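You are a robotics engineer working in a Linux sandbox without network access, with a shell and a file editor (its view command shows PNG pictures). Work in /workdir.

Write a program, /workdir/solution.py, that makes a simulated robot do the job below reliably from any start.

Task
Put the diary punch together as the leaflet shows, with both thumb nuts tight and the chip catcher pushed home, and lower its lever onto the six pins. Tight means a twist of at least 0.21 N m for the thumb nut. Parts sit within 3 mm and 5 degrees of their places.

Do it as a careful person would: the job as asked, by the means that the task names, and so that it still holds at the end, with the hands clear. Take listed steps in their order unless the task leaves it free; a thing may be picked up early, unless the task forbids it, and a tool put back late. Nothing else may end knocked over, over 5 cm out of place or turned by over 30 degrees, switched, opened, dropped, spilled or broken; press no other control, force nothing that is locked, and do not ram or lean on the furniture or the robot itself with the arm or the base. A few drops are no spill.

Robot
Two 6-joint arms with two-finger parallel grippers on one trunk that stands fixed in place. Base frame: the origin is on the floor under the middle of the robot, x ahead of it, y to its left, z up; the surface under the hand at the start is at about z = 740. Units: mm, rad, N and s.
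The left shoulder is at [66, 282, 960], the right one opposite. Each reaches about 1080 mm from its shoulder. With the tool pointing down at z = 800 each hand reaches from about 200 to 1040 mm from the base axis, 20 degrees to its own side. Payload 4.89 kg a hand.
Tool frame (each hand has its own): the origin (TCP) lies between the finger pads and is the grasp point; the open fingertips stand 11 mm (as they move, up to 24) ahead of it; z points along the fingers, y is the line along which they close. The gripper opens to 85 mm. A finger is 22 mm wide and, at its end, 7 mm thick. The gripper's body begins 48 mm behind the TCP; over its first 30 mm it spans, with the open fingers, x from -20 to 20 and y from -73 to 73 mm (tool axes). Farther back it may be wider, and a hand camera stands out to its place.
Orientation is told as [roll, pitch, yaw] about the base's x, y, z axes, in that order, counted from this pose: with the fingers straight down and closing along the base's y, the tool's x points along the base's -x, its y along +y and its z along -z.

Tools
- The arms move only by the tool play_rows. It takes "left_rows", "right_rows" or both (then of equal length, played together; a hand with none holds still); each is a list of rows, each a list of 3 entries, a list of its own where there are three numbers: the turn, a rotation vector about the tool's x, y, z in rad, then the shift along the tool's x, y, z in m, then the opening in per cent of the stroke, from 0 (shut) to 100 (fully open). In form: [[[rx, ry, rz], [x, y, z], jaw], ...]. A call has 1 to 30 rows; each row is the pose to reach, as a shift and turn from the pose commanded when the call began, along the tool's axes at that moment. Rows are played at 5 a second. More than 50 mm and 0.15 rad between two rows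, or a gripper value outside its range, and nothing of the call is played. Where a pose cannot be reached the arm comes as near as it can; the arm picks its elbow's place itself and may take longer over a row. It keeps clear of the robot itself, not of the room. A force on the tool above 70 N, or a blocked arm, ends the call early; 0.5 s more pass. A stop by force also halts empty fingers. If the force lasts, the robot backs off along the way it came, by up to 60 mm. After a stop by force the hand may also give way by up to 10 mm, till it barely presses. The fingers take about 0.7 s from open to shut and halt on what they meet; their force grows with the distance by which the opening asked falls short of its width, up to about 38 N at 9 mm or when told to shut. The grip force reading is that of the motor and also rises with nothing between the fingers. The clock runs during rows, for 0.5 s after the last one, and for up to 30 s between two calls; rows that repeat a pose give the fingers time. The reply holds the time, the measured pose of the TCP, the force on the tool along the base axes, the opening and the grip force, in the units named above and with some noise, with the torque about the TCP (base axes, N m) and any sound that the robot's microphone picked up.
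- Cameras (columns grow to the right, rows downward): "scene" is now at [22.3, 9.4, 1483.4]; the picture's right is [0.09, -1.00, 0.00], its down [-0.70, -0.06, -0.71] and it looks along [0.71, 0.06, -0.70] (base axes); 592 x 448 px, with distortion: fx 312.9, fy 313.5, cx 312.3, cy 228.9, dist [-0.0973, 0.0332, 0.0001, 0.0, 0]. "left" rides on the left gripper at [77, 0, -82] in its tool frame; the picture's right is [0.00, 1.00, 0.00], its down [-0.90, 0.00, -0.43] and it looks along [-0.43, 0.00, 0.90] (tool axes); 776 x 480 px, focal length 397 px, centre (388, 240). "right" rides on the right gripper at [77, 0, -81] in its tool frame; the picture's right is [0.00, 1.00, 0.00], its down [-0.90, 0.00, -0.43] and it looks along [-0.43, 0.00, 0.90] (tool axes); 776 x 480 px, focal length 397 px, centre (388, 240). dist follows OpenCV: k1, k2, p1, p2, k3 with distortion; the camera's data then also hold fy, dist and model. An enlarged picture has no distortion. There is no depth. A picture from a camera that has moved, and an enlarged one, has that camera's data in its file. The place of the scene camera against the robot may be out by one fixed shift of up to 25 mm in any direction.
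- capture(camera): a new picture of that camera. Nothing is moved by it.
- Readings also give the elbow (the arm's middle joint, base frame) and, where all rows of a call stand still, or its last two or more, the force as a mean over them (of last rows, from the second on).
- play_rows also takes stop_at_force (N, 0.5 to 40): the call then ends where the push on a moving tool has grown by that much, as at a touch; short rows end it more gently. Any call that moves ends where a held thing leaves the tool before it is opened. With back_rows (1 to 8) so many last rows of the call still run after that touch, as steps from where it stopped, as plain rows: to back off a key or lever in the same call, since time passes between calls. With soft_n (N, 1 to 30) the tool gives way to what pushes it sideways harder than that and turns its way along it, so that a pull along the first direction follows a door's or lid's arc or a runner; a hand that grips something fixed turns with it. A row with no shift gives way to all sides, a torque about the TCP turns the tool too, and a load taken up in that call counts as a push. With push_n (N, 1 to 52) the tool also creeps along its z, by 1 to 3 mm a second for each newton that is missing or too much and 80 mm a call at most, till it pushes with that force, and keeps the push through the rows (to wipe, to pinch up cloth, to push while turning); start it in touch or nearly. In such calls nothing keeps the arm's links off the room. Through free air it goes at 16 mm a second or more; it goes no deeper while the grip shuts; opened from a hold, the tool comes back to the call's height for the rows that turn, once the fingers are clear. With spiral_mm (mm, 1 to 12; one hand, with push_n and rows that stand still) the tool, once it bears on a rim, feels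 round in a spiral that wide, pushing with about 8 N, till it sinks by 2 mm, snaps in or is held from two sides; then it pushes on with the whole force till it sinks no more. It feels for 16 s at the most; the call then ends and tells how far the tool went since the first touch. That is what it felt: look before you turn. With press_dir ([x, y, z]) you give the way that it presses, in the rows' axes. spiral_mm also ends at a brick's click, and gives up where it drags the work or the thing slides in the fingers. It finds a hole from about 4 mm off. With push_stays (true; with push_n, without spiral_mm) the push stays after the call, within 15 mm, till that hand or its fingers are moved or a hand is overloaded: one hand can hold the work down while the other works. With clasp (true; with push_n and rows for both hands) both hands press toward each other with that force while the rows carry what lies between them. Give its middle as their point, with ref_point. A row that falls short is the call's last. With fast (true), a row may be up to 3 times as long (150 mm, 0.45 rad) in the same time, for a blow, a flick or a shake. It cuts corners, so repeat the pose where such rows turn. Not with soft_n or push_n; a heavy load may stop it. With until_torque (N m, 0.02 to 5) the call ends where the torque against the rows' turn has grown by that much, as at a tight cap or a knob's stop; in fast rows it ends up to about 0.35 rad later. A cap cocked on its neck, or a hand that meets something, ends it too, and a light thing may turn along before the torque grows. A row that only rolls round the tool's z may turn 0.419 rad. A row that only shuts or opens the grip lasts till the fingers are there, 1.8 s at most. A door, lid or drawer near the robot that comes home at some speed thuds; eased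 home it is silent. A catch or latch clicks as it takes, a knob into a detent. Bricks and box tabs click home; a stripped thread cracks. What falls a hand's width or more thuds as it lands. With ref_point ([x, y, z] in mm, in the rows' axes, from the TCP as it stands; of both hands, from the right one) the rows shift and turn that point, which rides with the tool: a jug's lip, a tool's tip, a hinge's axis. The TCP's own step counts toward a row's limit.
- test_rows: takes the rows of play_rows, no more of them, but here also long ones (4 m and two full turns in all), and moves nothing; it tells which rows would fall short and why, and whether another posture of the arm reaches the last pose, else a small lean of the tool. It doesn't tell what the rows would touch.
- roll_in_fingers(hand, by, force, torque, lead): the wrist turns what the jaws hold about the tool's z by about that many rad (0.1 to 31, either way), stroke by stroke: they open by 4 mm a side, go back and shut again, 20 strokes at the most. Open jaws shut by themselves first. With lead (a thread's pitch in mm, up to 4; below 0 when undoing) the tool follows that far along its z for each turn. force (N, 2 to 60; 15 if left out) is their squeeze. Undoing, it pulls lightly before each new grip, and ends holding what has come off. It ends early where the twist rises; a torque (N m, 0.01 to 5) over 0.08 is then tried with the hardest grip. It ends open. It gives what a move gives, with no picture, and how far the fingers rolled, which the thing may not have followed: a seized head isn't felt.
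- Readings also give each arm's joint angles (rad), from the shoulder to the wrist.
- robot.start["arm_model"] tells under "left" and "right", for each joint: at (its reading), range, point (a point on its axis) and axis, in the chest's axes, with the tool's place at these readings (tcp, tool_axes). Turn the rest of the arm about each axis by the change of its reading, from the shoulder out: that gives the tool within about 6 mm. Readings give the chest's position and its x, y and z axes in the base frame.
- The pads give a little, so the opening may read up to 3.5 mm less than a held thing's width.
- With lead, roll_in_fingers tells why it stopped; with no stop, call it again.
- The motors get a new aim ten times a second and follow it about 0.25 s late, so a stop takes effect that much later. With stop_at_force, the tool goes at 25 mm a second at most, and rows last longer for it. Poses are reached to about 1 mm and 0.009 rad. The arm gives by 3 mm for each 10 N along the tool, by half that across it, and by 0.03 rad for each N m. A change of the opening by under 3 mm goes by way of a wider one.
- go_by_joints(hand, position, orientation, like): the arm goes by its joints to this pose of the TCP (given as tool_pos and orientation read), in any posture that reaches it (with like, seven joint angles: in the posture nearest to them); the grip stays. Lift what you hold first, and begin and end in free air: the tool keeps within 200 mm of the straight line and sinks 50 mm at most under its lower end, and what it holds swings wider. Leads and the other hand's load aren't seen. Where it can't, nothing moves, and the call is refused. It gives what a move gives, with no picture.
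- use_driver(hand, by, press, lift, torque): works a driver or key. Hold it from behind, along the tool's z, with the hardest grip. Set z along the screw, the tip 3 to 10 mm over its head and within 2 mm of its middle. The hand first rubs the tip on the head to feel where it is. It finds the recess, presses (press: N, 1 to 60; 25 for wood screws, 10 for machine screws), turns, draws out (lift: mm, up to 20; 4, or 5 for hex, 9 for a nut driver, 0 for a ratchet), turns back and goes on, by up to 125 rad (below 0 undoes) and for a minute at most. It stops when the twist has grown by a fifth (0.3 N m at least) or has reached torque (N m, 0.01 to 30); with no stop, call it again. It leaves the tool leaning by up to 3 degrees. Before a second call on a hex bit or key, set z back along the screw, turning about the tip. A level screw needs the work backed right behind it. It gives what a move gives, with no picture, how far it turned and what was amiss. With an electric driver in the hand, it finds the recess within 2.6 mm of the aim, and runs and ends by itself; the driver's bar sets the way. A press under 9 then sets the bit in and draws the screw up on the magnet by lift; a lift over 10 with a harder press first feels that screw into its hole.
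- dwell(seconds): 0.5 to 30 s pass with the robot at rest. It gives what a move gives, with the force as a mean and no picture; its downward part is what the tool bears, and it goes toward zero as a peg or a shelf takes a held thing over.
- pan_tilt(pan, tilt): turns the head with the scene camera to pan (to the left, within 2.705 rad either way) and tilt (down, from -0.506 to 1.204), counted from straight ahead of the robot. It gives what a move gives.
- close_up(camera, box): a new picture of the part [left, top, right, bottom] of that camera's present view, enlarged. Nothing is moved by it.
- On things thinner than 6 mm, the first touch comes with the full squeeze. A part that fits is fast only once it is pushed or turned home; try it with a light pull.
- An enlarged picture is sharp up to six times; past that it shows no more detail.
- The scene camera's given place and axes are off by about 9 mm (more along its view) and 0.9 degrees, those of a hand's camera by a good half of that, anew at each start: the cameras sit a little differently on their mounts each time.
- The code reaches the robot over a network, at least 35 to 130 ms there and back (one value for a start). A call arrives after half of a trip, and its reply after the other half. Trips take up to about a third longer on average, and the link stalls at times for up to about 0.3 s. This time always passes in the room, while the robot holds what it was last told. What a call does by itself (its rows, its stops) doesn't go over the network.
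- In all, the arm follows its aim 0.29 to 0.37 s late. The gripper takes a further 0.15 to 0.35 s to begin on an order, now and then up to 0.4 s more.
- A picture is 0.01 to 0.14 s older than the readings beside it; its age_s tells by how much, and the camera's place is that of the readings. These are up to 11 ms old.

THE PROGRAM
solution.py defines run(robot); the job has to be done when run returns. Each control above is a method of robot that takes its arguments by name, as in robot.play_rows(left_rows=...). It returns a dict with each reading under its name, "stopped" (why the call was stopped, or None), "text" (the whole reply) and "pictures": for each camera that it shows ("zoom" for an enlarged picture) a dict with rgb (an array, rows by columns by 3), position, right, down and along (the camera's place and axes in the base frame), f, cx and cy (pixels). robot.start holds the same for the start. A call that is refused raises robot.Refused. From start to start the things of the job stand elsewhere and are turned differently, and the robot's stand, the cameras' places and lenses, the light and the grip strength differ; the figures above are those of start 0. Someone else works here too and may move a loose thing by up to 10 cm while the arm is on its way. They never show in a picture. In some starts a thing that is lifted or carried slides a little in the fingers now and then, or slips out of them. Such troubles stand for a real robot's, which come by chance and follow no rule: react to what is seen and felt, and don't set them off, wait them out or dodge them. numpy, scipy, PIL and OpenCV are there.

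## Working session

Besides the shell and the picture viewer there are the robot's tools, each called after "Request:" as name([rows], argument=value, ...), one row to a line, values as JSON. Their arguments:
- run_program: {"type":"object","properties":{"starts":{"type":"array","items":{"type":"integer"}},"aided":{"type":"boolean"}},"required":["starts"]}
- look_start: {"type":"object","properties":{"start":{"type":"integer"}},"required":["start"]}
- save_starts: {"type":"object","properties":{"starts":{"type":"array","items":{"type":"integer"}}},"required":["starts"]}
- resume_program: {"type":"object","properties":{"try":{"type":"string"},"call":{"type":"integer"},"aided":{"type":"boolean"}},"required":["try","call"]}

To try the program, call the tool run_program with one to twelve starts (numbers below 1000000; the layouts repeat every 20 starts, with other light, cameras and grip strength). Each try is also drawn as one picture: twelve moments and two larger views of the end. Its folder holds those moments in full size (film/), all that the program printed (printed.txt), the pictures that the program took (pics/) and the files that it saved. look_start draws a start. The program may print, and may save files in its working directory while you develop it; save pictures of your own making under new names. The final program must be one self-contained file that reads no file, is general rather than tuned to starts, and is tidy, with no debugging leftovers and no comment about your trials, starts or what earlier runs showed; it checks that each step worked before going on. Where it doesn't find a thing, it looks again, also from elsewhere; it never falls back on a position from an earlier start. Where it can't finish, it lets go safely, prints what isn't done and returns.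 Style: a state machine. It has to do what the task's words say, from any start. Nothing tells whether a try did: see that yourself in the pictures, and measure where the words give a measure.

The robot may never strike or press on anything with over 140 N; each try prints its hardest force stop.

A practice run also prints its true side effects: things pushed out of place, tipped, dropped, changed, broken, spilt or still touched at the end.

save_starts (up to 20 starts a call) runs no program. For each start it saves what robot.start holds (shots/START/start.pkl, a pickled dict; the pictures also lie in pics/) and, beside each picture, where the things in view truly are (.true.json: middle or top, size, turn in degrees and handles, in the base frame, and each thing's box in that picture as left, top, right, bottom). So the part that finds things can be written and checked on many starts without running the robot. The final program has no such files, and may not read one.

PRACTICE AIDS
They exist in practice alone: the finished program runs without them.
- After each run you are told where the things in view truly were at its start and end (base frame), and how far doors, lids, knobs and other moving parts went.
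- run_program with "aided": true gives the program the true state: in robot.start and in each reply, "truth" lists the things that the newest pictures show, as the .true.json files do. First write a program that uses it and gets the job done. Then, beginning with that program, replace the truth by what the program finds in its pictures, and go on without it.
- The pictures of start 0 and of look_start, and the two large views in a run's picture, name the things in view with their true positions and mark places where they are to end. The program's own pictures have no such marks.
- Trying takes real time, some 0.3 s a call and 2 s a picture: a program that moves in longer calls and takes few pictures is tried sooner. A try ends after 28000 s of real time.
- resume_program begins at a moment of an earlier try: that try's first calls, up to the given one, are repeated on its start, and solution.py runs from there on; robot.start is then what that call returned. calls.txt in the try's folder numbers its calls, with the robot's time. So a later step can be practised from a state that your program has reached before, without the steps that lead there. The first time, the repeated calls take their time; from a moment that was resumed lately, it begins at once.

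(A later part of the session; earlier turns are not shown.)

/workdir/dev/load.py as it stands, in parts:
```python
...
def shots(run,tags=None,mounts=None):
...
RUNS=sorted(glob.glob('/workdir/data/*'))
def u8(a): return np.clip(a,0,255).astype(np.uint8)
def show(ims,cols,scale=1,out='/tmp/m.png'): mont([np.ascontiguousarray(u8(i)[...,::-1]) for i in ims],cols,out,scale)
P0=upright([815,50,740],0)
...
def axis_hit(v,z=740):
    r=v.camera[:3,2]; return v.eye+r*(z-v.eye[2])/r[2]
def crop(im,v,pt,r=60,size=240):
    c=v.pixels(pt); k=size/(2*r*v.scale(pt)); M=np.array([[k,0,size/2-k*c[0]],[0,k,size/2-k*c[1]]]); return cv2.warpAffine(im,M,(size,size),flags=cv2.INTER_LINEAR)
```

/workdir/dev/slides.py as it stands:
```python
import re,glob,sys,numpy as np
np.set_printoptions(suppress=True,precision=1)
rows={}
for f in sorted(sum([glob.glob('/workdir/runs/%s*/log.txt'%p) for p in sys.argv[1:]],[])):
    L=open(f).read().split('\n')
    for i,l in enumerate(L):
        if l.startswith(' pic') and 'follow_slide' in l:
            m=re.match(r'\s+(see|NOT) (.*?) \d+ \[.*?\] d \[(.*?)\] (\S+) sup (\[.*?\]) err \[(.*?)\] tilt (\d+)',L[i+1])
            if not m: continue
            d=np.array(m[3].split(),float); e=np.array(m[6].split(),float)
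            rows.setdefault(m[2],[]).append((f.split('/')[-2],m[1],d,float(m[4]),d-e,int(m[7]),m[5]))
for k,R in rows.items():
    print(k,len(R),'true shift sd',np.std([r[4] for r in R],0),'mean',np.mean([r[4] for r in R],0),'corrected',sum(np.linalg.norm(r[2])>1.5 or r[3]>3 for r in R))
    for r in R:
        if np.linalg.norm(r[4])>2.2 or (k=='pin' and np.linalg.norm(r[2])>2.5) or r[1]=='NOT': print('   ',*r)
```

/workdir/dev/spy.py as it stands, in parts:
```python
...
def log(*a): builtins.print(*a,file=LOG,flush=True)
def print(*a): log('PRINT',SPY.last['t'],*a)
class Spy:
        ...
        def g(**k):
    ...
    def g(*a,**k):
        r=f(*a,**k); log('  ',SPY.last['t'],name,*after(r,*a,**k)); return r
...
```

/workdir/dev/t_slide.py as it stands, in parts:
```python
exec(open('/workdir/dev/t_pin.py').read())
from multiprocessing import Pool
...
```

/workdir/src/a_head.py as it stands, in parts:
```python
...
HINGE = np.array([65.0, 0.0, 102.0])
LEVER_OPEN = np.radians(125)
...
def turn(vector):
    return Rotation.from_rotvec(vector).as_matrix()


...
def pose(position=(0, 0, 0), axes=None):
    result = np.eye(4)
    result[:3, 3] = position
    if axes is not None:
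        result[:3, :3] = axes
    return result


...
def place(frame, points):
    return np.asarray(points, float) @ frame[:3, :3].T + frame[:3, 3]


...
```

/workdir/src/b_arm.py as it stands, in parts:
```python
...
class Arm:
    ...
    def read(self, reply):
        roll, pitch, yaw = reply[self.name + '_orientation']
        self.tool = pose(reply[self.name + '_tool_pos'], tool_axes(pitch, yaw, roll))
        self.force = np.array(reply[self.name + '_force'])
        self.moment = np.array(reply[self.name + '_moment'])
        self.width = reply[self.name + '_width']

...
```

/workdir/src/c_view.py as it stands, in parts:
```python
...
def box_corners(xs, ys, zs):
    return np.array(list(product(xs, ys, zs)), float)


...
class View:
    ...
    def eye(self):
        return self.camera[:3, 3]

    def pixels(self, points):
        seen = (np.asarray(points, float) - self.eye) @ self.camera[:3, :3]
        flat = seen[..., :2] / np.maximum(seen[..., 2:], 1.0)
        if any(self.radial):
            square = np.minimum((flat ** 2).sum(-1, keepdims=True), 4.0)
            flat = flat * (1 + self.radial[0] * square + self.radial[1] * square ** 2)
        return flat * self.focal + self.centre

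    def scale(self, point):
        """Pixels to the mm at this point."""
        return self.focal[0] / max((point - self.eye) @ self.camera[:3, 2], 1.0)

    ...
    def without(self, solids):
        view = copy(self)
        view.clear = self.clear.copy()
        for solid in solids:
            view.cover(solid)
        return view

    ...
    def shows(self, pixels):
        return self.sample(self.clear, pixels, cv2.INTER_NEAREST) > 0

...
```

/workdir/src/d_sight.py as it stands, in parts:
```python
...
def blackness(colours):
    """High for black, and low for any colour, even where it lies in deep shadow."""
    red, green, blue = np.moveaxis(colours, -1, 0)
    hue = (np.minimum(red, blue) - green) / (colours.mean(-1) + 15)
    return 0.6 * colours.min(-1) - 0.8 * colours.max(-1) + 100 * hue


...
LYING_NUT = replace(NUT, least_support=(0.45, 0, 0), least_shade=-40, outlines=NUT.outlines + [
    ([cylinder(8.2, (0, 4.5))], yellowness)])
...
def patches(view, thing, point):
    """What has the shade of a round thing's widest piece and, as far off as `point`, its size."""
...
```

```bash
cd /workdir && grep -n "" data/027_start32/log.txt | sed -n '/FIND_PUNCH overview right/,+12p;/ t 35[0-9]\./,/ 461.9/p' | cut -c1-190 | head -70; echo; grep -B6 "fell short" runs/027_start36/log.txt | cut -c1-330
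```

```text
7: pic 5 call 13 t 27.6 FIND_PUNCH overview right
8:    see thumb nut 1 [ 767.7 -213.6  740. ] d [-0.5  0.9  0. ] 0.2 sup [0.72, 0.5] err [ 0.7  0.4 -0. ] tilt 0
9:    see thumb nut 1 [ 770.8 -145.2  740. ] d [-2.3  0.2  0. ] 0.2 sup [0.69, 0.75] err [ 0.8  0.8 -0. ] tilt 0
10:    see pin 1 [ 810.2 -210.6  745. ] d [-1.   0.3 -0. ] 0.1 sup [0.69, 0.94] err [ 0.2 -0.6 -0. ] tilt 0
11:    see pin 1 [ 810.2 -170.5  745. ] d [-1. -0.  0.] 0.0 sup [0.94, 1.0] err [ 0.2 -0.5 -0. ] tilt 0
12:    see pin 1 [ 810.1 -130.3  745. ] d [-0.3  0.4  0. ] 0.0 sup [0.69, 1.0] err [ 0.1 -0.3 -0. ] tilt 0
13:    see pin 1 [ 860.1 -170.6  745. ] d [ 0.2 -0.1  0. ] 0.0 sup [0.62, 1.0] err [ 0.1 -0.6 -0. ] tilt 0
14:    see pin 1 [ 860.1 -210.6  745. ] d [0.2 0.3 0. ] 0.1 sup [0.69, 1.0] err [ 0.1 -0.6 -0. ] tilt 0
15: pic 6 call 16 t 41.7 FIND_PUNCH calibrate left
16: pic 7 call 18 t 45.7 FIND_PUNCH calibrate left
17: pic 8 call 20 t 50.1 FIND_PUNCH calibrate left
18: pic 9 call 22 t 54.0 FIND_PUNCH calibrate left
19:   54.0 calibrate left [815.   49.6 740. ] -0.018934004307722213
100: pic 31 call 173 t 351.9 SET_NUT sight_again right
101:    see thumb nut 1 [ 766.6 -213.7  740.1] d [-1.  -0.1  0.1] 0.0 sup [0.57, 0.94] err [-0.4  0.3  0.1] tilt 0
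102: pic 32 call 176 t 355.9 SET_NUT sight_again right
103:    NOT thumb nut 1 [ 766.4 -213.7  740.2] d [-0.3 -0.1  0.1] 0.4 sup [0.44, 1.0] err [-0.6  0.3  0.2] tilt 0
104:PRINT 355.9 Setback in "set the thumb nuts on the studs": the thumb nut is no longer where it was seen.
105: pic 33 call 180 t 362.4 STRAY_NUT overview right
106: pic 34 call 182 t 366.7 STRAY_NUT measure_round right
107: pic 35 call 184 t 370.4 STRAY_NUT measure_round right
108: pic 36 call 186 t 374.2 STRAY_NUT measure_round right
109:    see thumb nut 145 [ 774.3 -212.3  737. ] d [2.4 0.5 8. ] 164.2 sup [0.45, 0.46, 0.03] err [ 7.3  1.7 -3. ] tilt 0
110:   374.2 measure_round [ 770.  -213.3  759. ] (array([ 771.1, -213.2,  745.4]), [-0.35, -0.1, 0.93]) [([767.0, -214.0, 749.0], 0)]
111:   374.2 choose_grasp left yaw -2.42 2.25 w 27.0 cost 0.0 reach 29 126
112:PRINT 406.2 Setback in "pick up a stray thumb nut": the fingers met something on the way to the thumb nut.
113: pic 37 call 197 t 421.9 STRAY_NUT overview right
114: pic 38 call 199 t 426.2 STRAY_NUT measure_round right
115: pic 39 call 201 t 429.8 STRAY_NUT measure_round right
116: pic 40 call 203 t 433.7 STRAY_NUT measure_round right
117:    NOT thumb nut 145 [ 776.  -217.2  735.8] d [ 2.6 -2.8  6.8] 163.7 sup [0.41, 0.47, 0.03] err [ 8.  -2.2 -4.2] tilt 0
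118:   433.7 measure_round [ 771.5 -214.9  759. ] None [([768.0, -215.0, 749.0], 0)]
119: pic 41 call 206 t 454.4 STRAY_NUT measure_round left
120: pic 42 call 208 t 458.0 STRAY_NUT measure_round left
121: pic 43 call 210 t 461.9 STRAY_NUT measure_round left

     stroke 27.7 10.3 [1.1 3.1 0. ] 0.01 False
     stroke 28.0 10.9 [0.6 0.  2.8] -0.02 False
     stroke 27.8 8.0 [-0.8 -1.5  1.5] -0.01 False
     stroke 26.2 4.6 [-0.3  0.1  1. ] 0.03 False
     tq 311.4 stopped in row 8 (right hand): the torque grew by the amount asked; the commanded pose is now the measured one
     stroke 27.5 8.5 [-2.8 -0.9 -0.2] 0.02 True
PRINT 315.5 Setback in "tighten the thumb nuts": the right arm fell short of a pose.
```

View /workdir/data/027_start32/film.png

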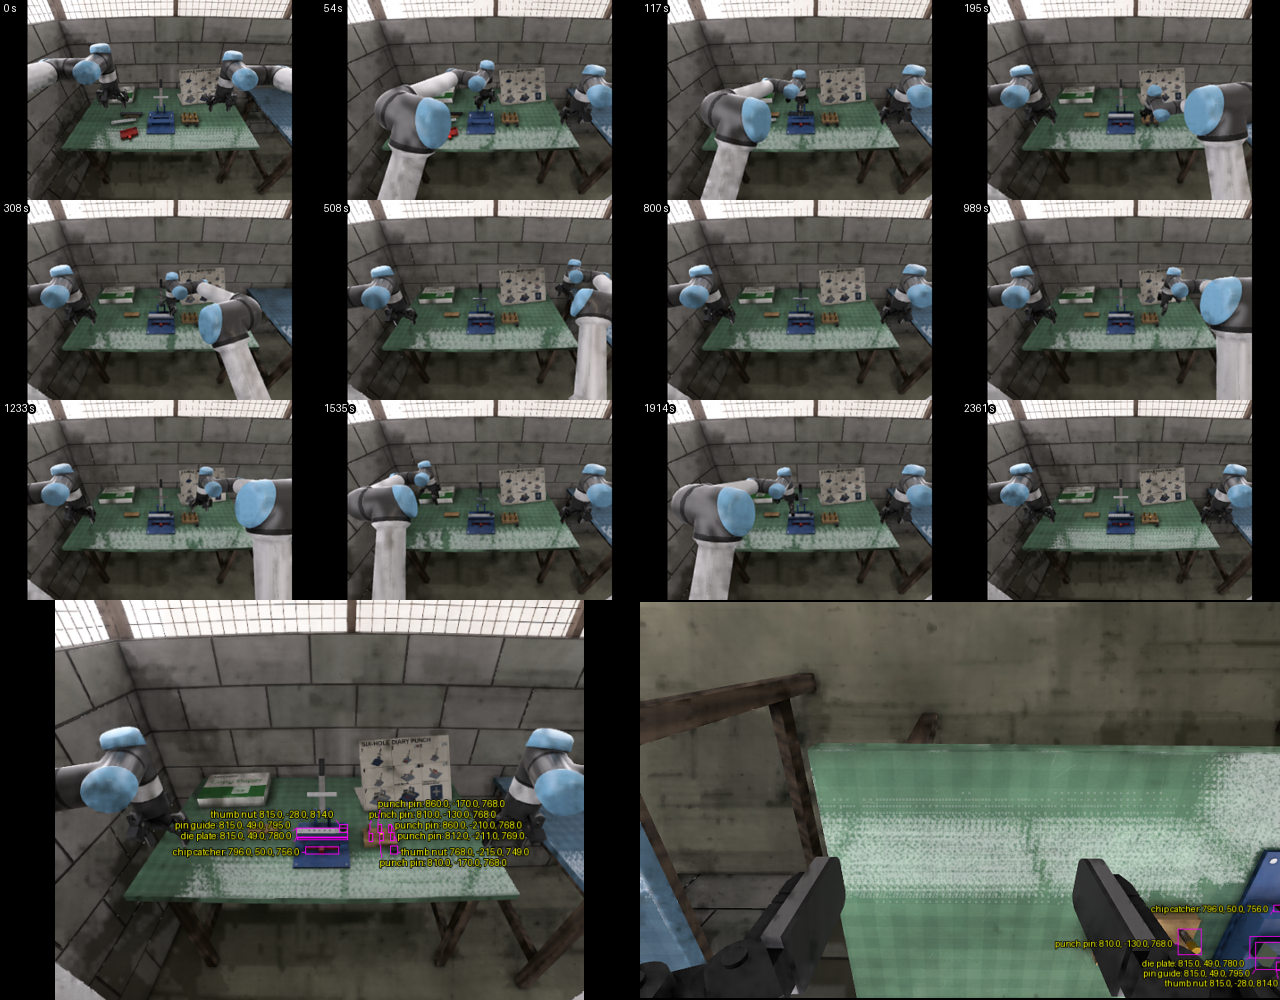

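```bash
cd /workdir && cat > /tmp/t.py <<'EOF'
exec(open('/workdir/dev/t_pin.py').read())
vs={v.i:v for v in shots('/workdir/data/027_start32') if v.i in (5,31,32,33,34,35,36,37)}
T=pose((767.2,-214,740))
ims=[]
for i in (31,32,34,35,36,33):
    v=vs[i]
    ims.append(crop(u8(v.rgb*1.6),v,place(T,9*Z),32,230))
for i in (31,32,34,35,36,33):
    v=vs[i]
    b=blackness(v.rgb); g=np.repeat(u8((b+60)*3)[...,None],3,-1)
    ims.append(crop(g,v,place(T,9*Z),32,230))
show(ims,6)
a=cv2.imread('/tmp/m.png'); v=vs[33]
m=patches(v,LYING_NUT,np.array([770,-214,759]))[0]
b=np.hstack([u8(v.rgb)[...,::-1],np.repeat(u8(m*255)[...,None],3,-1)]); b=cv2.resize(b,(a.shape[1],int(b.shape[0]*a.shape[1]/b.shape[1])))
cv2.imwrite('/tmp/m.png',np.vstack([a,b]))
EOF
python3 /tmp/t.py
```

```text
(no output)
```

View /tmp/m.png

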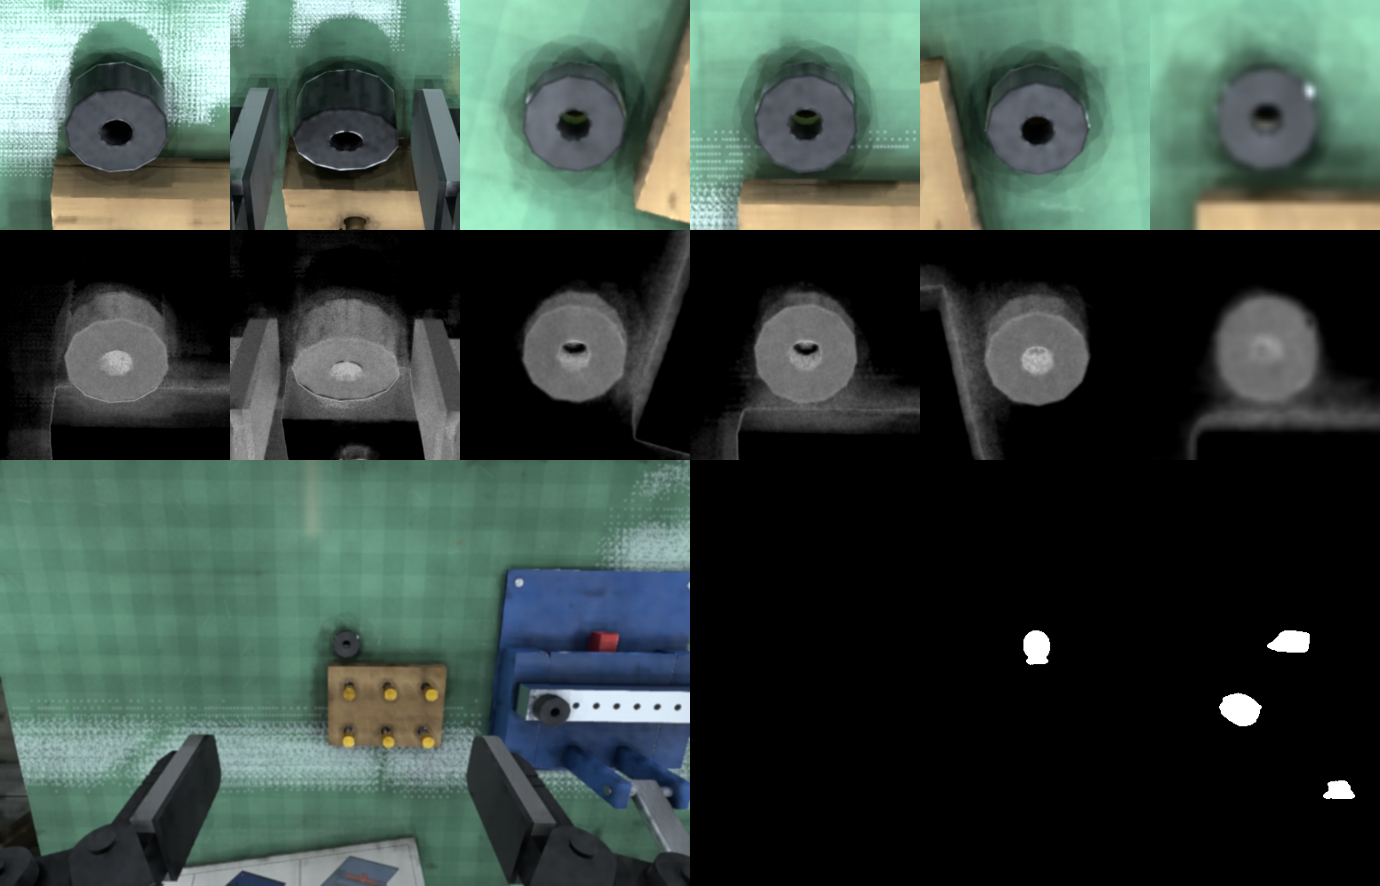

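```bash
cd /workdir && grep -n "" data/027_start39/log.txt | sed -n '/ t 52[0-9]\./,/ 705.5/p' | cut -c1-170 | head -75; echo; grep -B9 "not between" runs/027_start40/log.txt | cut -c1-170; python3 dev/slides.py 027
```

```text
127: pic 36 call 259 t 523.6 PINS examine right
128:    see pin 1 [815.3  96.7 788.9] d [ 0.1 -0.4  0.7] 0.0 sup [0.94, 0.88] err [ 0.3 -0.3 -0.1] tilt 0
129:   523.6 choose_grasp right yaw 1.57 1.57 w 12 cost 0.0 reach 82 50
130: pic 37 call 261 t 527.4 PINS sight_again right
131:    see pin 1 [ 859.9 -130.3  744.6] d [-0.4  1.4  0.1] 0.3 sup [0.89, 1.0] err [-0.1 -0.3 -0.4] tilt 0
132: pic 38 call 264 t 531.4 PINS sight_again right
133:    see pin 1 [ 860.1 -129.9  744.7] d [0.2 0.4 0.1] 0.1 sup [0.81, 0.95] err [ 0.1  0.1 -0.3] tilt 0
134:   533.2 take pin w 12.0 32.3
135:PRINT 534.9 Setback in "put the pins in": the pin is not between the fingers.
136:   538.2 choose_grasp right yaw 1.57 1.57 w 12 cost 0.0 reach 139 50
137: pic 39 call 270 t 540.3 PINS sight_again right
138:    see pin 1 [ 810.  -170.6  744.5] d [-0.1  0.5  0. ] 0.3 sup [0.97, 1.0] err [-0.  -0.6 -0.5] tilt 0
139: pic 40 call 273 t 544.4 PINS sight_again right
140:    see pin 1 [ 809.8 -169.9  744.6] d [-0.2  0.7  0.1] 0.2 sup [0.93, 0.98] err [-0.2  0.1 -0.4] tilt 0
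141:   546.4 take pin w 12.2 31.7
142: pic 41 call 277 t 552.4 PINS follow_slide right
143:    see pin 1 [783.2  78.5 830. ] d [0.2 0.3 0.2] 0.6 sup [0.72, 0.72, 0.57] err [ 0.2  0.5 -0. ] tilt 1
144:   563.2 push_home True [-0.2  0.4 -0.2] [-0.2 -0.9  0.1]
145: pic 42 call 287 t 566.6 PINS examine right
146:    see pin 1 [814.7  77.9 788.8] d [-0.4 -0.2  0.6] 0.0 sup [0.96, 0.94] err [-0.3 -0.1 -0.2] tilt 0
147:   566.6 choose_grasp right yaw 1.57 1.57 w 12 cost 0.0 reach 91 59
148: pic 43 call 289 t 570.6 PINS sight_again right
149:    see pin 1 [ 857.9 -173.4  744.5] d [-2. -2.  0.] 0.1 sup [0.87, 0.66] err [-1.1 -1.4  0.5] tilt 6
150: pic 44 call 292 t 574.6 PINS sight_again right
151:    see pin 1 [ 857.9 -173.1  744.6] d [0.  0.4 0.1] 0.1 sup [0.78, 0.68] err [-1.1 -1.1  0.6] tilt 6
152:   576.5 take pin w 11.9 32.1
153: pic 45 call 296 t 582.7 PINS follow_slide right
154:    see pin 1 [784.   60.9 830.9] d [0.1 2.2 1. ] 3.9 sup [0.88, 0.85, 0.73] err [-0.   0.9 -0.1] tilt 4
155:   593.5 push_home True [-0.6 -0.6  0.9] [-0.1 -0.5  0. ]
156: pic 46 call 306 t 596.8 PINS examine right
157:    see pin 1 [814.8  59.  789.2] d [-0.3 -0.1  0.9] 0.0 sup [1.0, 0.9] err [-0.2 -0.   0.2] tilt 0
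158:   596.8 choose_grasp right yaw 1.57 1.57 w 12 cost 0.0 reach 146 67
159: pic 47 call 308 t 600.7 PINS sight_again right
160:    see pin 1 [ 809.8 -210.4  744.6] d [0.1 0.8 0. ] 0.2 sup [0.93, 0.99] err [-0.2 -0.4 -0.4] tilt 0
161: pic 48 call 311 t 604.8 PINS sight_again right
162:    see pin 1 [ 809.9 -209.9  744.6] d [0.1 0.5 0. ] 0.1 sup [0.94, 0.85] err [-0.1  0.1 -0.4] tilt 0
163:   606.7 take pin w 11.9 31.9
164: pic 49 call 315 t 613.0 PINS follow_slide right
165:    see pin 1 [783.8  40.1 829.3] d [0.1 0.  0.3] 0.4 sup [0.84, 0.75, 0.61] err [-0.2  0.1  0.3] tilt 1
166:   619.4 push_home True [-0.4  0.1  0.3] [ 0.4 -0.8  1.6]
167: pic 50 call 321 t 622.6 PINS examine right
168:    see pin 1 [815.1  40.  788.8] d [ 0.  -0.1  0.6] 0.0 sup [0.97, 0.91] err [ 0.1 -0.  -0.2] tilt 0
169:   622.6 choose_grasp right yaw 1.58 1.57 w 12 cost 0.0 reach 97 75
170: pic 51 call 323 t 626.6 PINS sight_again right
171:    see pin 1 [ 859.7 -210.5  744.6] d [0.2 0.8 0. ] 0.2 sup [0.92, 0.96] err [-0.3 -0.5 -0.4] tilt 0
172: pic 52 call 326 t 630.6 PINS sight_again right
173:    see pin 1 [ 859.7 -209.6  744.6] d [0.1 0.9 0. ] 0.1 sup [0.82, 0.95] err [-0.3  0.4 -0.4] tilt 0
174:   632.7 take pin w 12.0 31.7
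175: pic 53 call 330 t 639.0 PINS follow_slide right
176:    see pin 1 [782.5  21.6 830.4] d [0. 0. 1.] 0.6 sup [0.84, 0.81, 0.72] err [ 0.5  0.6 -0.6] tilt 0
177:   664.3 search_hole SPIRAL [813.7  12.7 843.9]
178:   664.3 push_home True [-0.3 -1.4 -1.3] [6.  1.4 4.6]
179: pic 54 call 338 t 667.9 PINS examine right
180:    see pin 1 [814.7  20.8 788.4] d [-0.4 -0.3  0.2] 0.0 sup [0.99, 0.88] err [-0.3  0.8 -0.6] tilt 0
181: pic 55 call 340 t 672.6 STRAY_PIN overview right
182: pic 56 call 342 t 676.0 STRAY_PIN overview right
183: pic 57 call 344 t 679.3 STRAY_PIN overview right
184: pic 58 call 346 t 682.6 STRAY_PIN overview right
185: pic 59 call 349 t 690.4 STRAY_PIN overview left
186: pic 60 call 351 t 694.8 STRAY_PIN overview left
187: pic 61 call 353 t 698.5 STRAY_PIN overview left
188: pic 62 call 355 t 701.8 STRAY_PIN overview left
189: pic 63 call 357 t 705.5 STRAY_PIN overview left

   571.2 push_home True [0.1 0.1 1. ] [ 0.2 -0.4  0.6]
 pic 40 call 289 t 574.4 PINS examine right
    see pin 1 [815.2  78.  789.4] d [ 0.2 -0.3  0.7] 0.0 sup [0.92, 0.97] err [ 0.2 -0.   0.4] tilt 0
   574.4 choose_grasp right yaw 1.57 1.57 w 12 cost 0.0 reach 138 59
 pic 41 call 291 t 578.0 PINS sight_again right
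    see pin 1 [ 809.7 -170.3  745.4] d [-0.4  0.8  0. ] 0.2 sup [0.83, 0.86] err [-0.3 -0.3  0.4] tilt 0
 pic 42 call 294 t 581.9 PINS sight_again right
    see pin 1 [ 810.  -169.9  745.5] d [0.2 0.5 0.1] 0.1 sup [0.73, 0.98] err [-0.   0.1  0.5] tilt 0
   583.7 take pin w 12.0 33.8
PRINT 585.4 Setback in "put the pins in": the pin is not between the fingers.
chip catcher 13 true shift sd [0.5 0.3 1. ] mean [ 0.5  0.2 -1.1] corrected 3
    027_start37 see [ 0.3  0.  -2.5] 1.8 [ 0.2  0.4 -2.5] 2 [0.99]
    027_start42 see [ 1.1 -0.  -2.8] 2.1 [ 1.6  0.3 -3.2] 2 [0.99]
    027_start42 see [-0.1  0.  -2.5] 2.2 [-0.4 -0.3 -3.2] 2 [0.98]
die plate 12 true shift sd [0.3 0.4 1.4] mean [-0.1 -0.2 -0.8] corrected 1
    027_start40 see [ 0.2  0.3 -4.1] 0.1 [ 0.  -0.5 -5.2] 0 [0.71, 0.98]
pin guide 12 true shift sd [0.3 0.3 0.3] mean [-0.1 -0.3 -0.5] corrected 0
thumb nut 23 true shift sd [0.4 0.4 0.4] mean [ 0.1  0.1 -0.3] corrected 0
pin 65 true shift sd [0.4 0.5 0.5] mean [ 0.   0.1 -0.1] corrected 8
    027_start36 see [ 0.   2.9 -0.3] 3.5 [-0.5  0.   0. ] 1 [0.83, 0.96, 0.59]
    027_start36 see [-0.1  2.7 -0.1] 3.2 [ 0.  -0.4 -0.4] 1 [0.96, 0.92, 0.58]
```

View /workdir/data/027_start39/film.png

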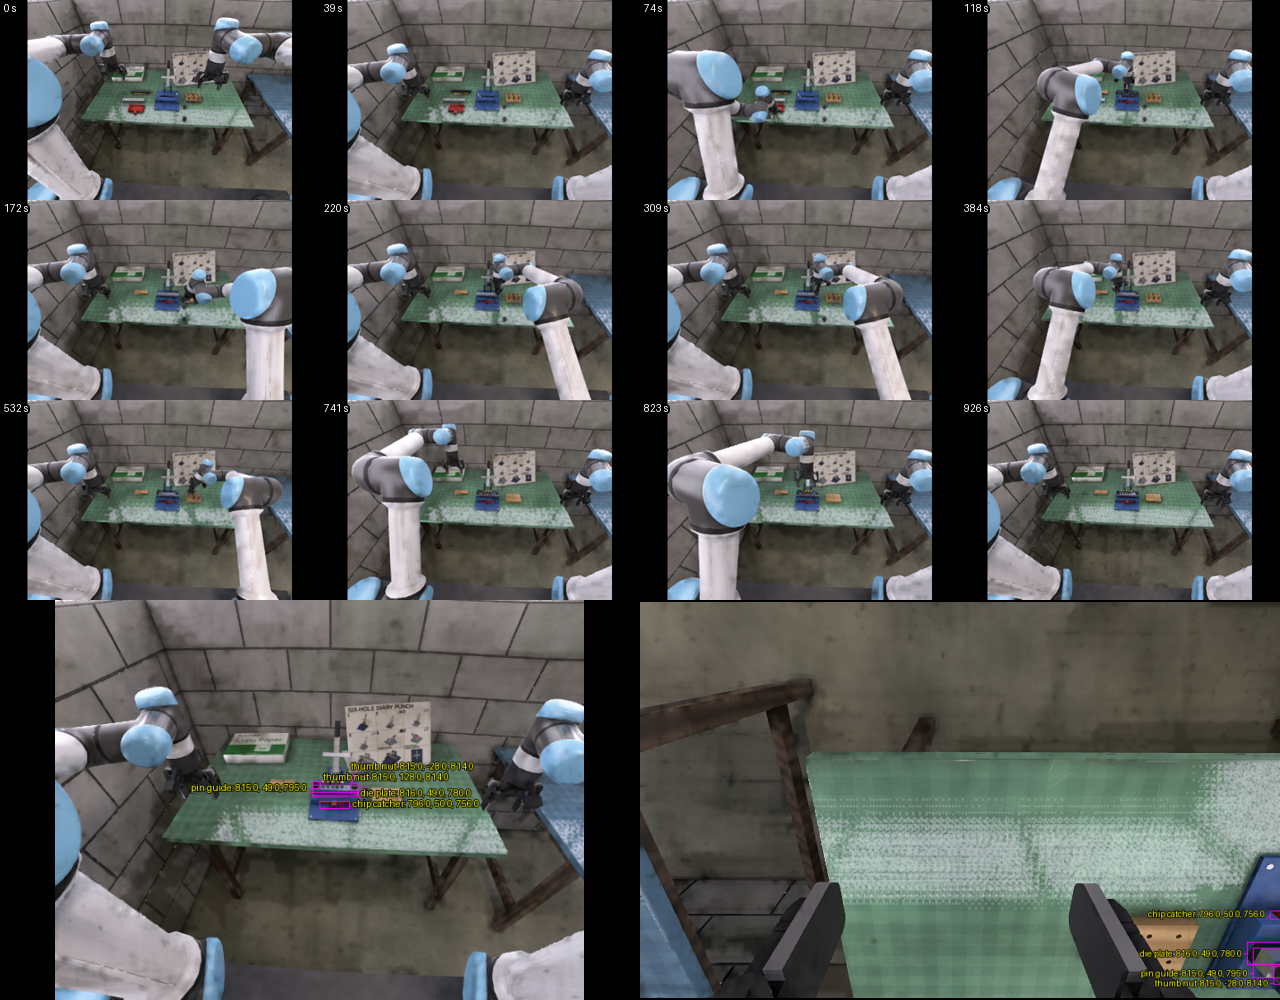

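```bash
cd /workdir && cat > /tmp/t.py <<'EOF'
exec(open('/workdir/dev/t_pin.py').read())
vs=[v for v in shots('/workdir/data/027_start39') if 38<=v.i<64]
for v in vs:
    print(v.i,v.tag,[(t['centre'],t['tilt']) for t in v.truth if t['name']=='punch pin' and abs(t['centre'][0]-815)>8 and abs(t['centre'][0]-860)>3])
show([v.rgb for v in vs if 55<=v.i<61],2,0.85)
EOF
python3 /tmp/t.py | cut -c1-150
```

```text
38 PINS sight_again []
39 PINS sight_again [([974.0, -81.0, 746.0], 88)]
40 PINS sight_again [([974.0, -81.0, 746.0], 88)]
41 PINS follow_slide [([783.0, 78.0, 854.0], 1), ([974.0, -81.0, 746.0], 88)]
42 PINS examine [([974.0, -81.0, 746.0], 88)]
43 PINS sight_again [([974.0, -81.0, 746.0], 88)]
44 PINS sight_again [([974.0, -81.0, 746.0], 88)]
45 PINS follow_slide [([974.0, -81.0, 746.0], 88), ([784.0, 60.0, 855.0], 4)]
46 PINS examine [([974.0, -81.0, 746.0], 88)]
47 PINS sight_again [([974.0, -81.0, 746.0], 88)]
48 PINS sight_again [([974.0, -81.0, 746.0], 88)]
49 PINS follow_slide [([784.0, 40.0, 853.0], 1), ([974.0, -81.0, 746.0], 88)]
50 PINS examine [([974.0, -81.0, 746.0], 88)]
51 PINS sight_again [([974.0, -81.0, 746.0], 88)]
52 PINS sight_again [([974.0, -81.0, 746.0], 88)]
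53 PINS follow_slide [([974.0, -81.0, 746.0], 88), ([782.0, 21.0, 854.0], 0)]
54 PINS examine [([974.0, -81.0, 746.0], 88)]
55 STRAY_PIN overview [([974.0, -81.0, 746.0], 88)]
56 STRAY_PIN overview [([974.0, -81.0, 746.0], 88)]
57 STRAY_PIN overview [([974.0, -81.0, 746.0], 88)]
58 STRAY_PIN overview []
59 STRAY_PIN overview [([974.0, -81.0, 746.0], 88)]
60 STRAY_PIN overview []
61 STRAY_PIN overview [([974.0, -81.0, 746.0], 88)]
62 STRAY_PIN overview []
63 STRAY_PIN overview []
```

View /tmp/m.png

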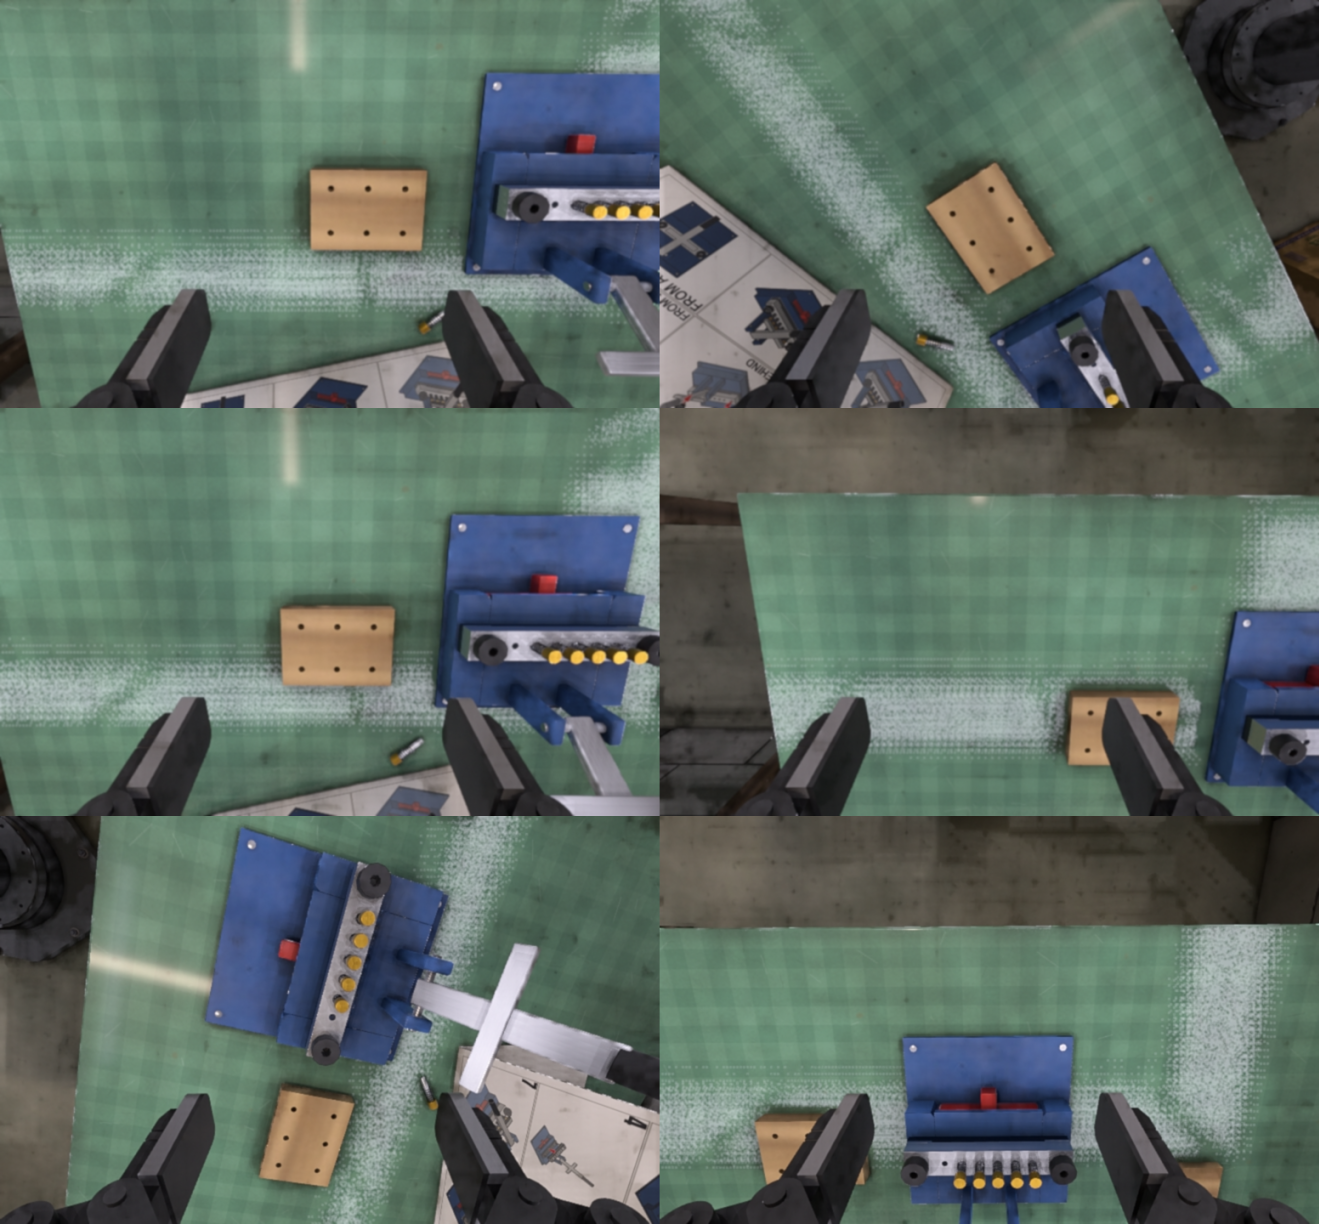

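```bash
cd /workdir && cat > /tmp/t.py <<'EOF'
import re,glob,numpy as np
np.set_printoptions(suppress=True,precision=2,linewidth=170)
good={};bad={}
for f in sorted(glob.glob('runs/02[0-7]*/log.txt')+glob.glob('runs/018*/log.txt')):
    tag=''
    for l in open(f):
        if l.startswith(' pic'): tag=l.split()[-2]
        m=re.match(r'\s+(see|NOT) thumb nut \d+ \[.*?\] d \[(.*?)\] (\S+) sup (\[.*?\]) err \[(.*?)\] tilt (\d+)',l)
        if m and tag!='measure_round':
            e=np.array(m[5].split(),float); s=eval(m[4])
            (good if np.linalg.norm(e)<2.6 and int(m[6])<8 else bad).setdefault(tag,[]).append((s,f[5:16],np.linalg.norm(e).round(1),m[6]))
for k in good:
    S=np.array([g[0] for g in good[k]]); print(k,len(S),'low outline',np.sort(S[:,0])[:6],'low hole',np.sort(S[:,1])[:6],'low sum',np.sort(S.sum(1))[:6])
    print('   bad',sorted([(b[0],b[2].item(),b[3]) for b in bad.get(k,[])],key=lambda b:-b[0][0])[:12])
EOF
python3 /tmp/t.py
cat > /tmp/t.py <<'EOF'
exec(open('/workdir/dev/t_pin.py').read())
meta=pickle.load(open('/workdir/runs/027_start38/meta.pkl','rb'))
for m in meta:
    if m['cam']!='scene' and any(k in m['tag'] for k in('calibrate','overview','INSPECT','LEVER')):
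        print(m['tag'],m['cam'],m['read'][m['cam']+'_tool_pos'],m['read'][m['cam']+'_orientation'])
vs=[v for v in shots('/workdir/data/027_start39') if v.i in(1,3,55,59)]
hinge=P0@pose(HINGE)@pose(axes=turn(Y*LEVER_OPEN))
ims=[]
for v in vs:
    im=u8(v.rgb).copy()
    for s in (box_corners((-140,0),(-12,12),(-6,6)),box_corners((-76,-54),(-70,70),(-8,6)),box_corners((-200,-140),(-11,11),(-11,11))):
        cv2.polylines(im,[cv2.convexHull(v.pixels(place(hinge,s)).round().astype(np.int32))],True,(255,0,255),1)
    ims.append(im)
show(ims,2,0.85)
EOF
python3 /tmp/t.py
```

```text
survey 29 low outline [0.78 0.79 0.82 0.85 0.85 0.85] low hole [0.25 0.5  0.56 0.56 0.69 0.69] low sum [1.18 1.32 1.54 1.56 1.56 1.6 ]
   bad []
sight_again 187 low outline [0.44 0.49 0.53 0.57 0.57 0.6 ] low hole [0.64 0.65 0.7  0.71 0.72 0.81] low sum [1.35 1.36 1.37 1.37 1.38 1.44]
   bad [([0.92, 1.0, 0.5], 20.1, '90'), ([0.85, 1.0, 0.5], 20.3, '90'), ([0.81, 1.0, 0.43], 20.5, '90'), ([0.81, 1.0, 0.49], 20.2, '90'), ([0.77, 0.98, 0.42], 20.3, '90'), ([0.77, 1.0, 0.42], 20.5, '90'), ([0.72, 1.0, 0.48], 20.3, '90'), ([0.7, 1.0, 0.42], 20.3, '90'), ([0.07, 0.0], 60.4, '0'), ([0.02, 0.0], 51.3, '0')]
follow_slide 73 low outline [0.8  0.84 0.84 0.84 0.85 0.86] low hole [0.91 0.96 0.98 0.98 0.98 0.98] low sum [1.8  1.82 1.84 1.84 1.85 1.86]
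   bad []
examine 217 low outline [0.18 0.19 0.25 0.25 0.27 0.57] low hole [0.2  0.22 0.25 0.29 0.29 0.37] low sum [0.43 0.47 0.47 0.48 0.54 1.05]
   bad [([0.37, 0.22], 4.2, '0'), ([0.34, 0.0], 6.2, '0'), ([0.32, 0.02], 6.3, '0'), ([0.31, 0.09], 8.7, '0'), ([0.3, 0.09], 7.4, '0'), ([0.3, 0.09], 8.2, '0'), ([0.3, 0.04], 7.6, '0'), ([0.3, 0.14], 8.7, '0'), ([0.3, 0.12], 8.6, '0'), ([0.29, 0.19], 7.8, '0'), ([0.29, 0.13], 7.2, '0'), ([0.29, 0.19], 8.2, '0')]
overview 69 low outline [0.55 0.69 0.72 0.72 0.72 0.78] low hole [0.38 0.44 0.44 0.44 0.44 0.5 ] low sum [1.05 1.22 1.22 1.23 1.26 1.38]
   bad []
FIND_PUNCH calibrate right [744.1, 54.8, 977.0] [-0.002, 0.1, 0.001]
FIND_PUNCH calibrate right [782.3, 54.8, 930.5] [-0.084, 0.145, 1.489]
FIND_PUNCH calibrate right [678.9, 25.5, 882.7] [0.004, -0.648, 0.201]
FIND_PUNCH calibrate right [762.3, 74.4, 936.0] [-0.004, -0.103, -0.7]
FIND_PUNCH overview right [774.0, -180.1, 1017.8] [0.001, 0.201, -0.007]
FIND_PUNCH calibrate left [782.7, 50.0, 978.3] [-0.002, 0.096, 0.002]
FIND_PUNCH calibrate left [804.0, 45.2, 929.1] [0.002, 0.146, -1.501]
FIND_PUNCH calibrate left [687.1, 74.3, 881.1] [0.005, -0.649, -0.204]
FIND_PUNCH calibrate left [772.4, 23.9, 934.3] [0.0, -0.1, 0.698]
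FIND_PUNCH overview left [776.3, 278.6, 1018.6] [0.0, 0.204, 0.0]
INSPECT examine left [755.9, 48.3, 945.7] [0.0, -0.398, 0.004]
INSPECT examine left [823.5, 48.9, 948.7] [0.0, 0.101, -0.002]
INSPECT examine left [803.0, 73.4, 946.2] [-0.003, -0.201, -1.199]
LEVER lever_angle left [756.8, 48.6, 1065.5] [-0.002, -0.803, 0.002]
LEVER lever_angle left [676.1, 48.7, 1055.2] [0.001, -0.204, -0.002]
```

View /tmp/m.png

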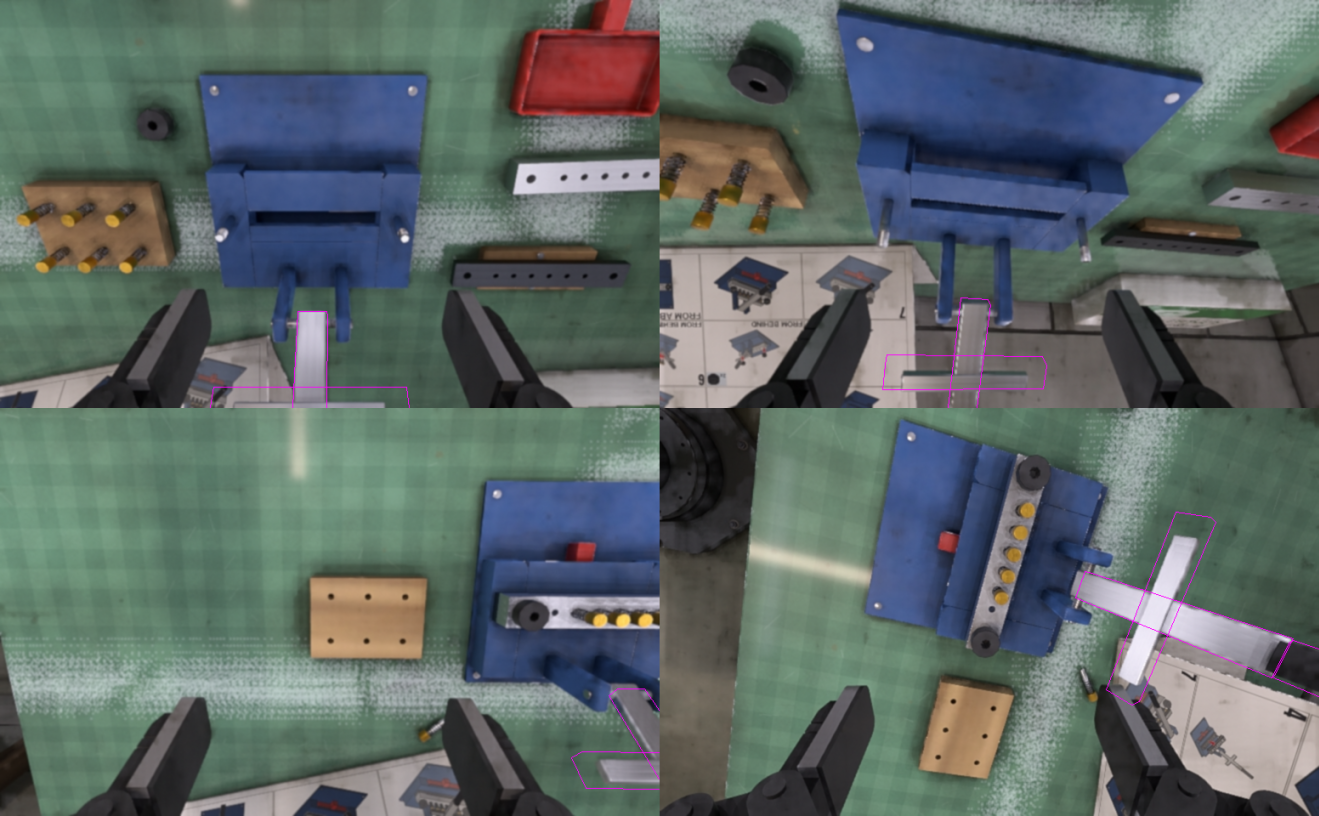

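```bash
cd /workdir && for s in 33 34 35 36 37 38 40 41 42 43; do cp -r runs/027_start$s data/; done; du -sh data runs; cat > dev/t_patch.py <<'EOF'
exec(open('/workdir/dev/t_pin.py').read())
LEV=[place(P0@pose(HINGE,turn(Y*LEVER_OPEN)),box_corners(xs,ys,(-12,12))) for xs,ys in(((-205,0),(-13,13)),((-74,-56),(-58,58)))]
out=[]
for r in RUNS:
    if os.path.basename(r)[:3]<'022' or not os.path.exists(r+'/meta.pkl'): continue
    for v in shots(r,['STRAY_NUT overview','STRAY_PIN overview','FIND_PUNCH overview']):
        v=v.without(LEV); mid=axis_hit(v,759)
        mask,cs=patches(v,LYING_NUT,mid)
        n,lab=cv2.connectedComponents(mask.astype(np.uint8))
        nuts=[np.array(t['centre']) for t in v.truth if t['name']=='thumb nut']
        br=np.median(v.rgb.mean(-1)[v.clear>0]); w=27.2*v.scale(mid)
        hit=set()
        for k in range(1,n):
            ys,xs=np.nonzero(lab==k); c=np.array([xs.mean(),ys.mean()])
            ray=v.camera[:3,:3]@(*((c-v.centre)/v.focal),1); p=v.eye+ray*(759-v.eye[2])/ray[2]
            if ray[2]>-0.5 or not 555<p[0]<1045: continue
            d=[np.linalg.norm(v.pixels(q)-c)/w for q in nuts]
            true=bool(d) and min(d)<0.6
            if true: hit.add(int(np.argmin(d)))
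            col=np.median(v.rgb[lab==k],0)
            out.append(dict(run=v.run,i=v.i,true=true,p=p,col=col,br=br,area=len(xs)/w**2,bl=np.percentile(blackness(v.rgb[lab==k]),50),im=crop(u8(v.rgb*110/br),v,p,30,70)))
        for j,q in enumerate(nuts):
            if j not in hit and v.shows(v.pixels(q+box_corners((-14,14),(-14,14),[0]))[None]).all(): print('missed',v.run,v.i,q)
pickle.dump(out,open('/tmp/patch.pkl','wb'))
for t in(True,False):
    S=[o for o in out if o['true']==t]; C=np.array([o['col'] for o in S])
    sat=np.ptp(C,axis=1)/(C.mean(1)+15)
    print(t,len(S),'sat',np.percentile(sat,[0,5,25,50,75,95,100]),'\n rel',np.percentile([o['col'].mean()/o['br'] for o in S],[0,5,25,50,75,95,100]),'\n area',np.percentile([o['area'] for o in S],[0,5,25,50,75,95,100]),'\n bl',np.percentile([o['bl'] for o in S],[0,5,25,50,75,95,100]))
EOF
python3 dev/t_patch.py | tail -32
```

```text
2.0G	data
2.5G	runs
missed 027_start39 70 [815. 128. 814.]
missed 027_start39 71 [815. 128. 814.]
missed 027_start39 77 [815. 128. 814.]
missed 027_start39 77 [815. -28. 814.]
missed 027_start39 78 [815. 128. 814.]
missed 027_start39 79 [815. 128. 814.]
missed 027_start39 80 [815. 128. 814.]
missed 027_start39 86 [815. 128. 814.]
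missed 027_start39 86 [815. -28. 814.]
missed 027_start39 87 [815. 128. 814.]
missed 027_start39 87 [815. -28. 814.]
missed 027_start39 88 [815. 128. 814.]
missed 027_start39 89 [815. 128. 814.]
missed 027_start39 95 [815. 128. 814.]
missed 027_start39 95 [815. -28. 814.]
missed 027_start39 96 [815. 128. 814.]
missed 027_start39 97 [815. 128. 814.]
missed 027_start39 98 [815. 128. 814.]
missed 027_start39 104 [815. 128. 814.]
missed 027_start39 104 [815. -28. 814.]
missed 027_start39 105 [815. 128. 814.]
missed 027_start39 105 [815. -28. 814.]
missed 027_start39 106 [815. 128. 814.]
missed 027_start39 107 [815. 128. 814.]
True 395 sat [0.   0.02 0.04 0.07 0.1  0.13 0.27] 
 rel [0.28 0.4  0.51 0.56 0.6  0.7  0.9 ] 
 area [0.25 0.57 1.02 1.22 1.69 2.48 3.19] 
 bl [-55.09 -30.85 -22.6  -19.8  -16.2  -13.55 -10.97]
False 1068 sat [0.   0.03 0.06 0.1  0.26 0.83 1.06] 
 rel [0.1  0.25 0.52 0.7  0.95 1.36 1.96] 
 area [0.2  0.22 0.31 0.51 1.01 2.04 5.  ] 
 bl [-115.15  -70.79  -38.57  -35.93  -31.66  -23.57   -5.91]
```

```bash
cd /workdir && cat > /tmp/t.py <<'EOF'
exec(open('/workdir/dev/t_pin.py').read())
out=pickle.load(open('/tmp/patch.pkl','rb'))
for o in out: o['sat']=np.ptp(o['col'])/(o['col'].mean()+15); o['rel']=o['col'].mean()/o['br']
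T=[o for o in out if o['true'] and np.hypot(o['p'][0]-815,abs(o['p'][1]-50)-78)>45]; Fs=[o for o in out if not o['true']]
print(len(T),len(Fs))
for n,k in(('area',1),('rel',1),('sat',1),('bl',1)): print(n,np.sort([o[n] for o in T])[[0,1,2,3,-4,-3,-2,-1]])
keep=lambda o:o['sat']<0.22 and o['rel']<0.8 and o['area']>0.45
K=[o for o in Fs if keep(o)]; print(sum(map(keep,T)),len(K), 'near',sum(o['p'][0]<965 for o in K))
rng=np.random.default_rng(0); idx=rng.permutation(len(K))[:72]
ims=[]
for j in idx:
    im=K[j]['im'].copy(); cv2.putText(im,'%d,%d'%tuple(K[j]['p'][:2]),(0,10),0,0.35,(255,255,0)); ims.append(im)
show(ims+[o['im'] for o in T if not keep(o)][:18],18)
EOF
python3 /tmp/t.py
```

```text
287 1068
area [0.25 0.27 0.3  0.3  3.07 3.08 3.13 3.19]
rel [0.28 0.28 0.31 0.32 0.8  0.83 0.86 0.9 ]
sat [0.   0.01 0.01 0.01 0.22 0.24 0.24 0.27]
bl [-55.09 -39.13 -38.04 -38.   -12.6  -12.35 -12.11 -10.97]
267 146 near 128
```

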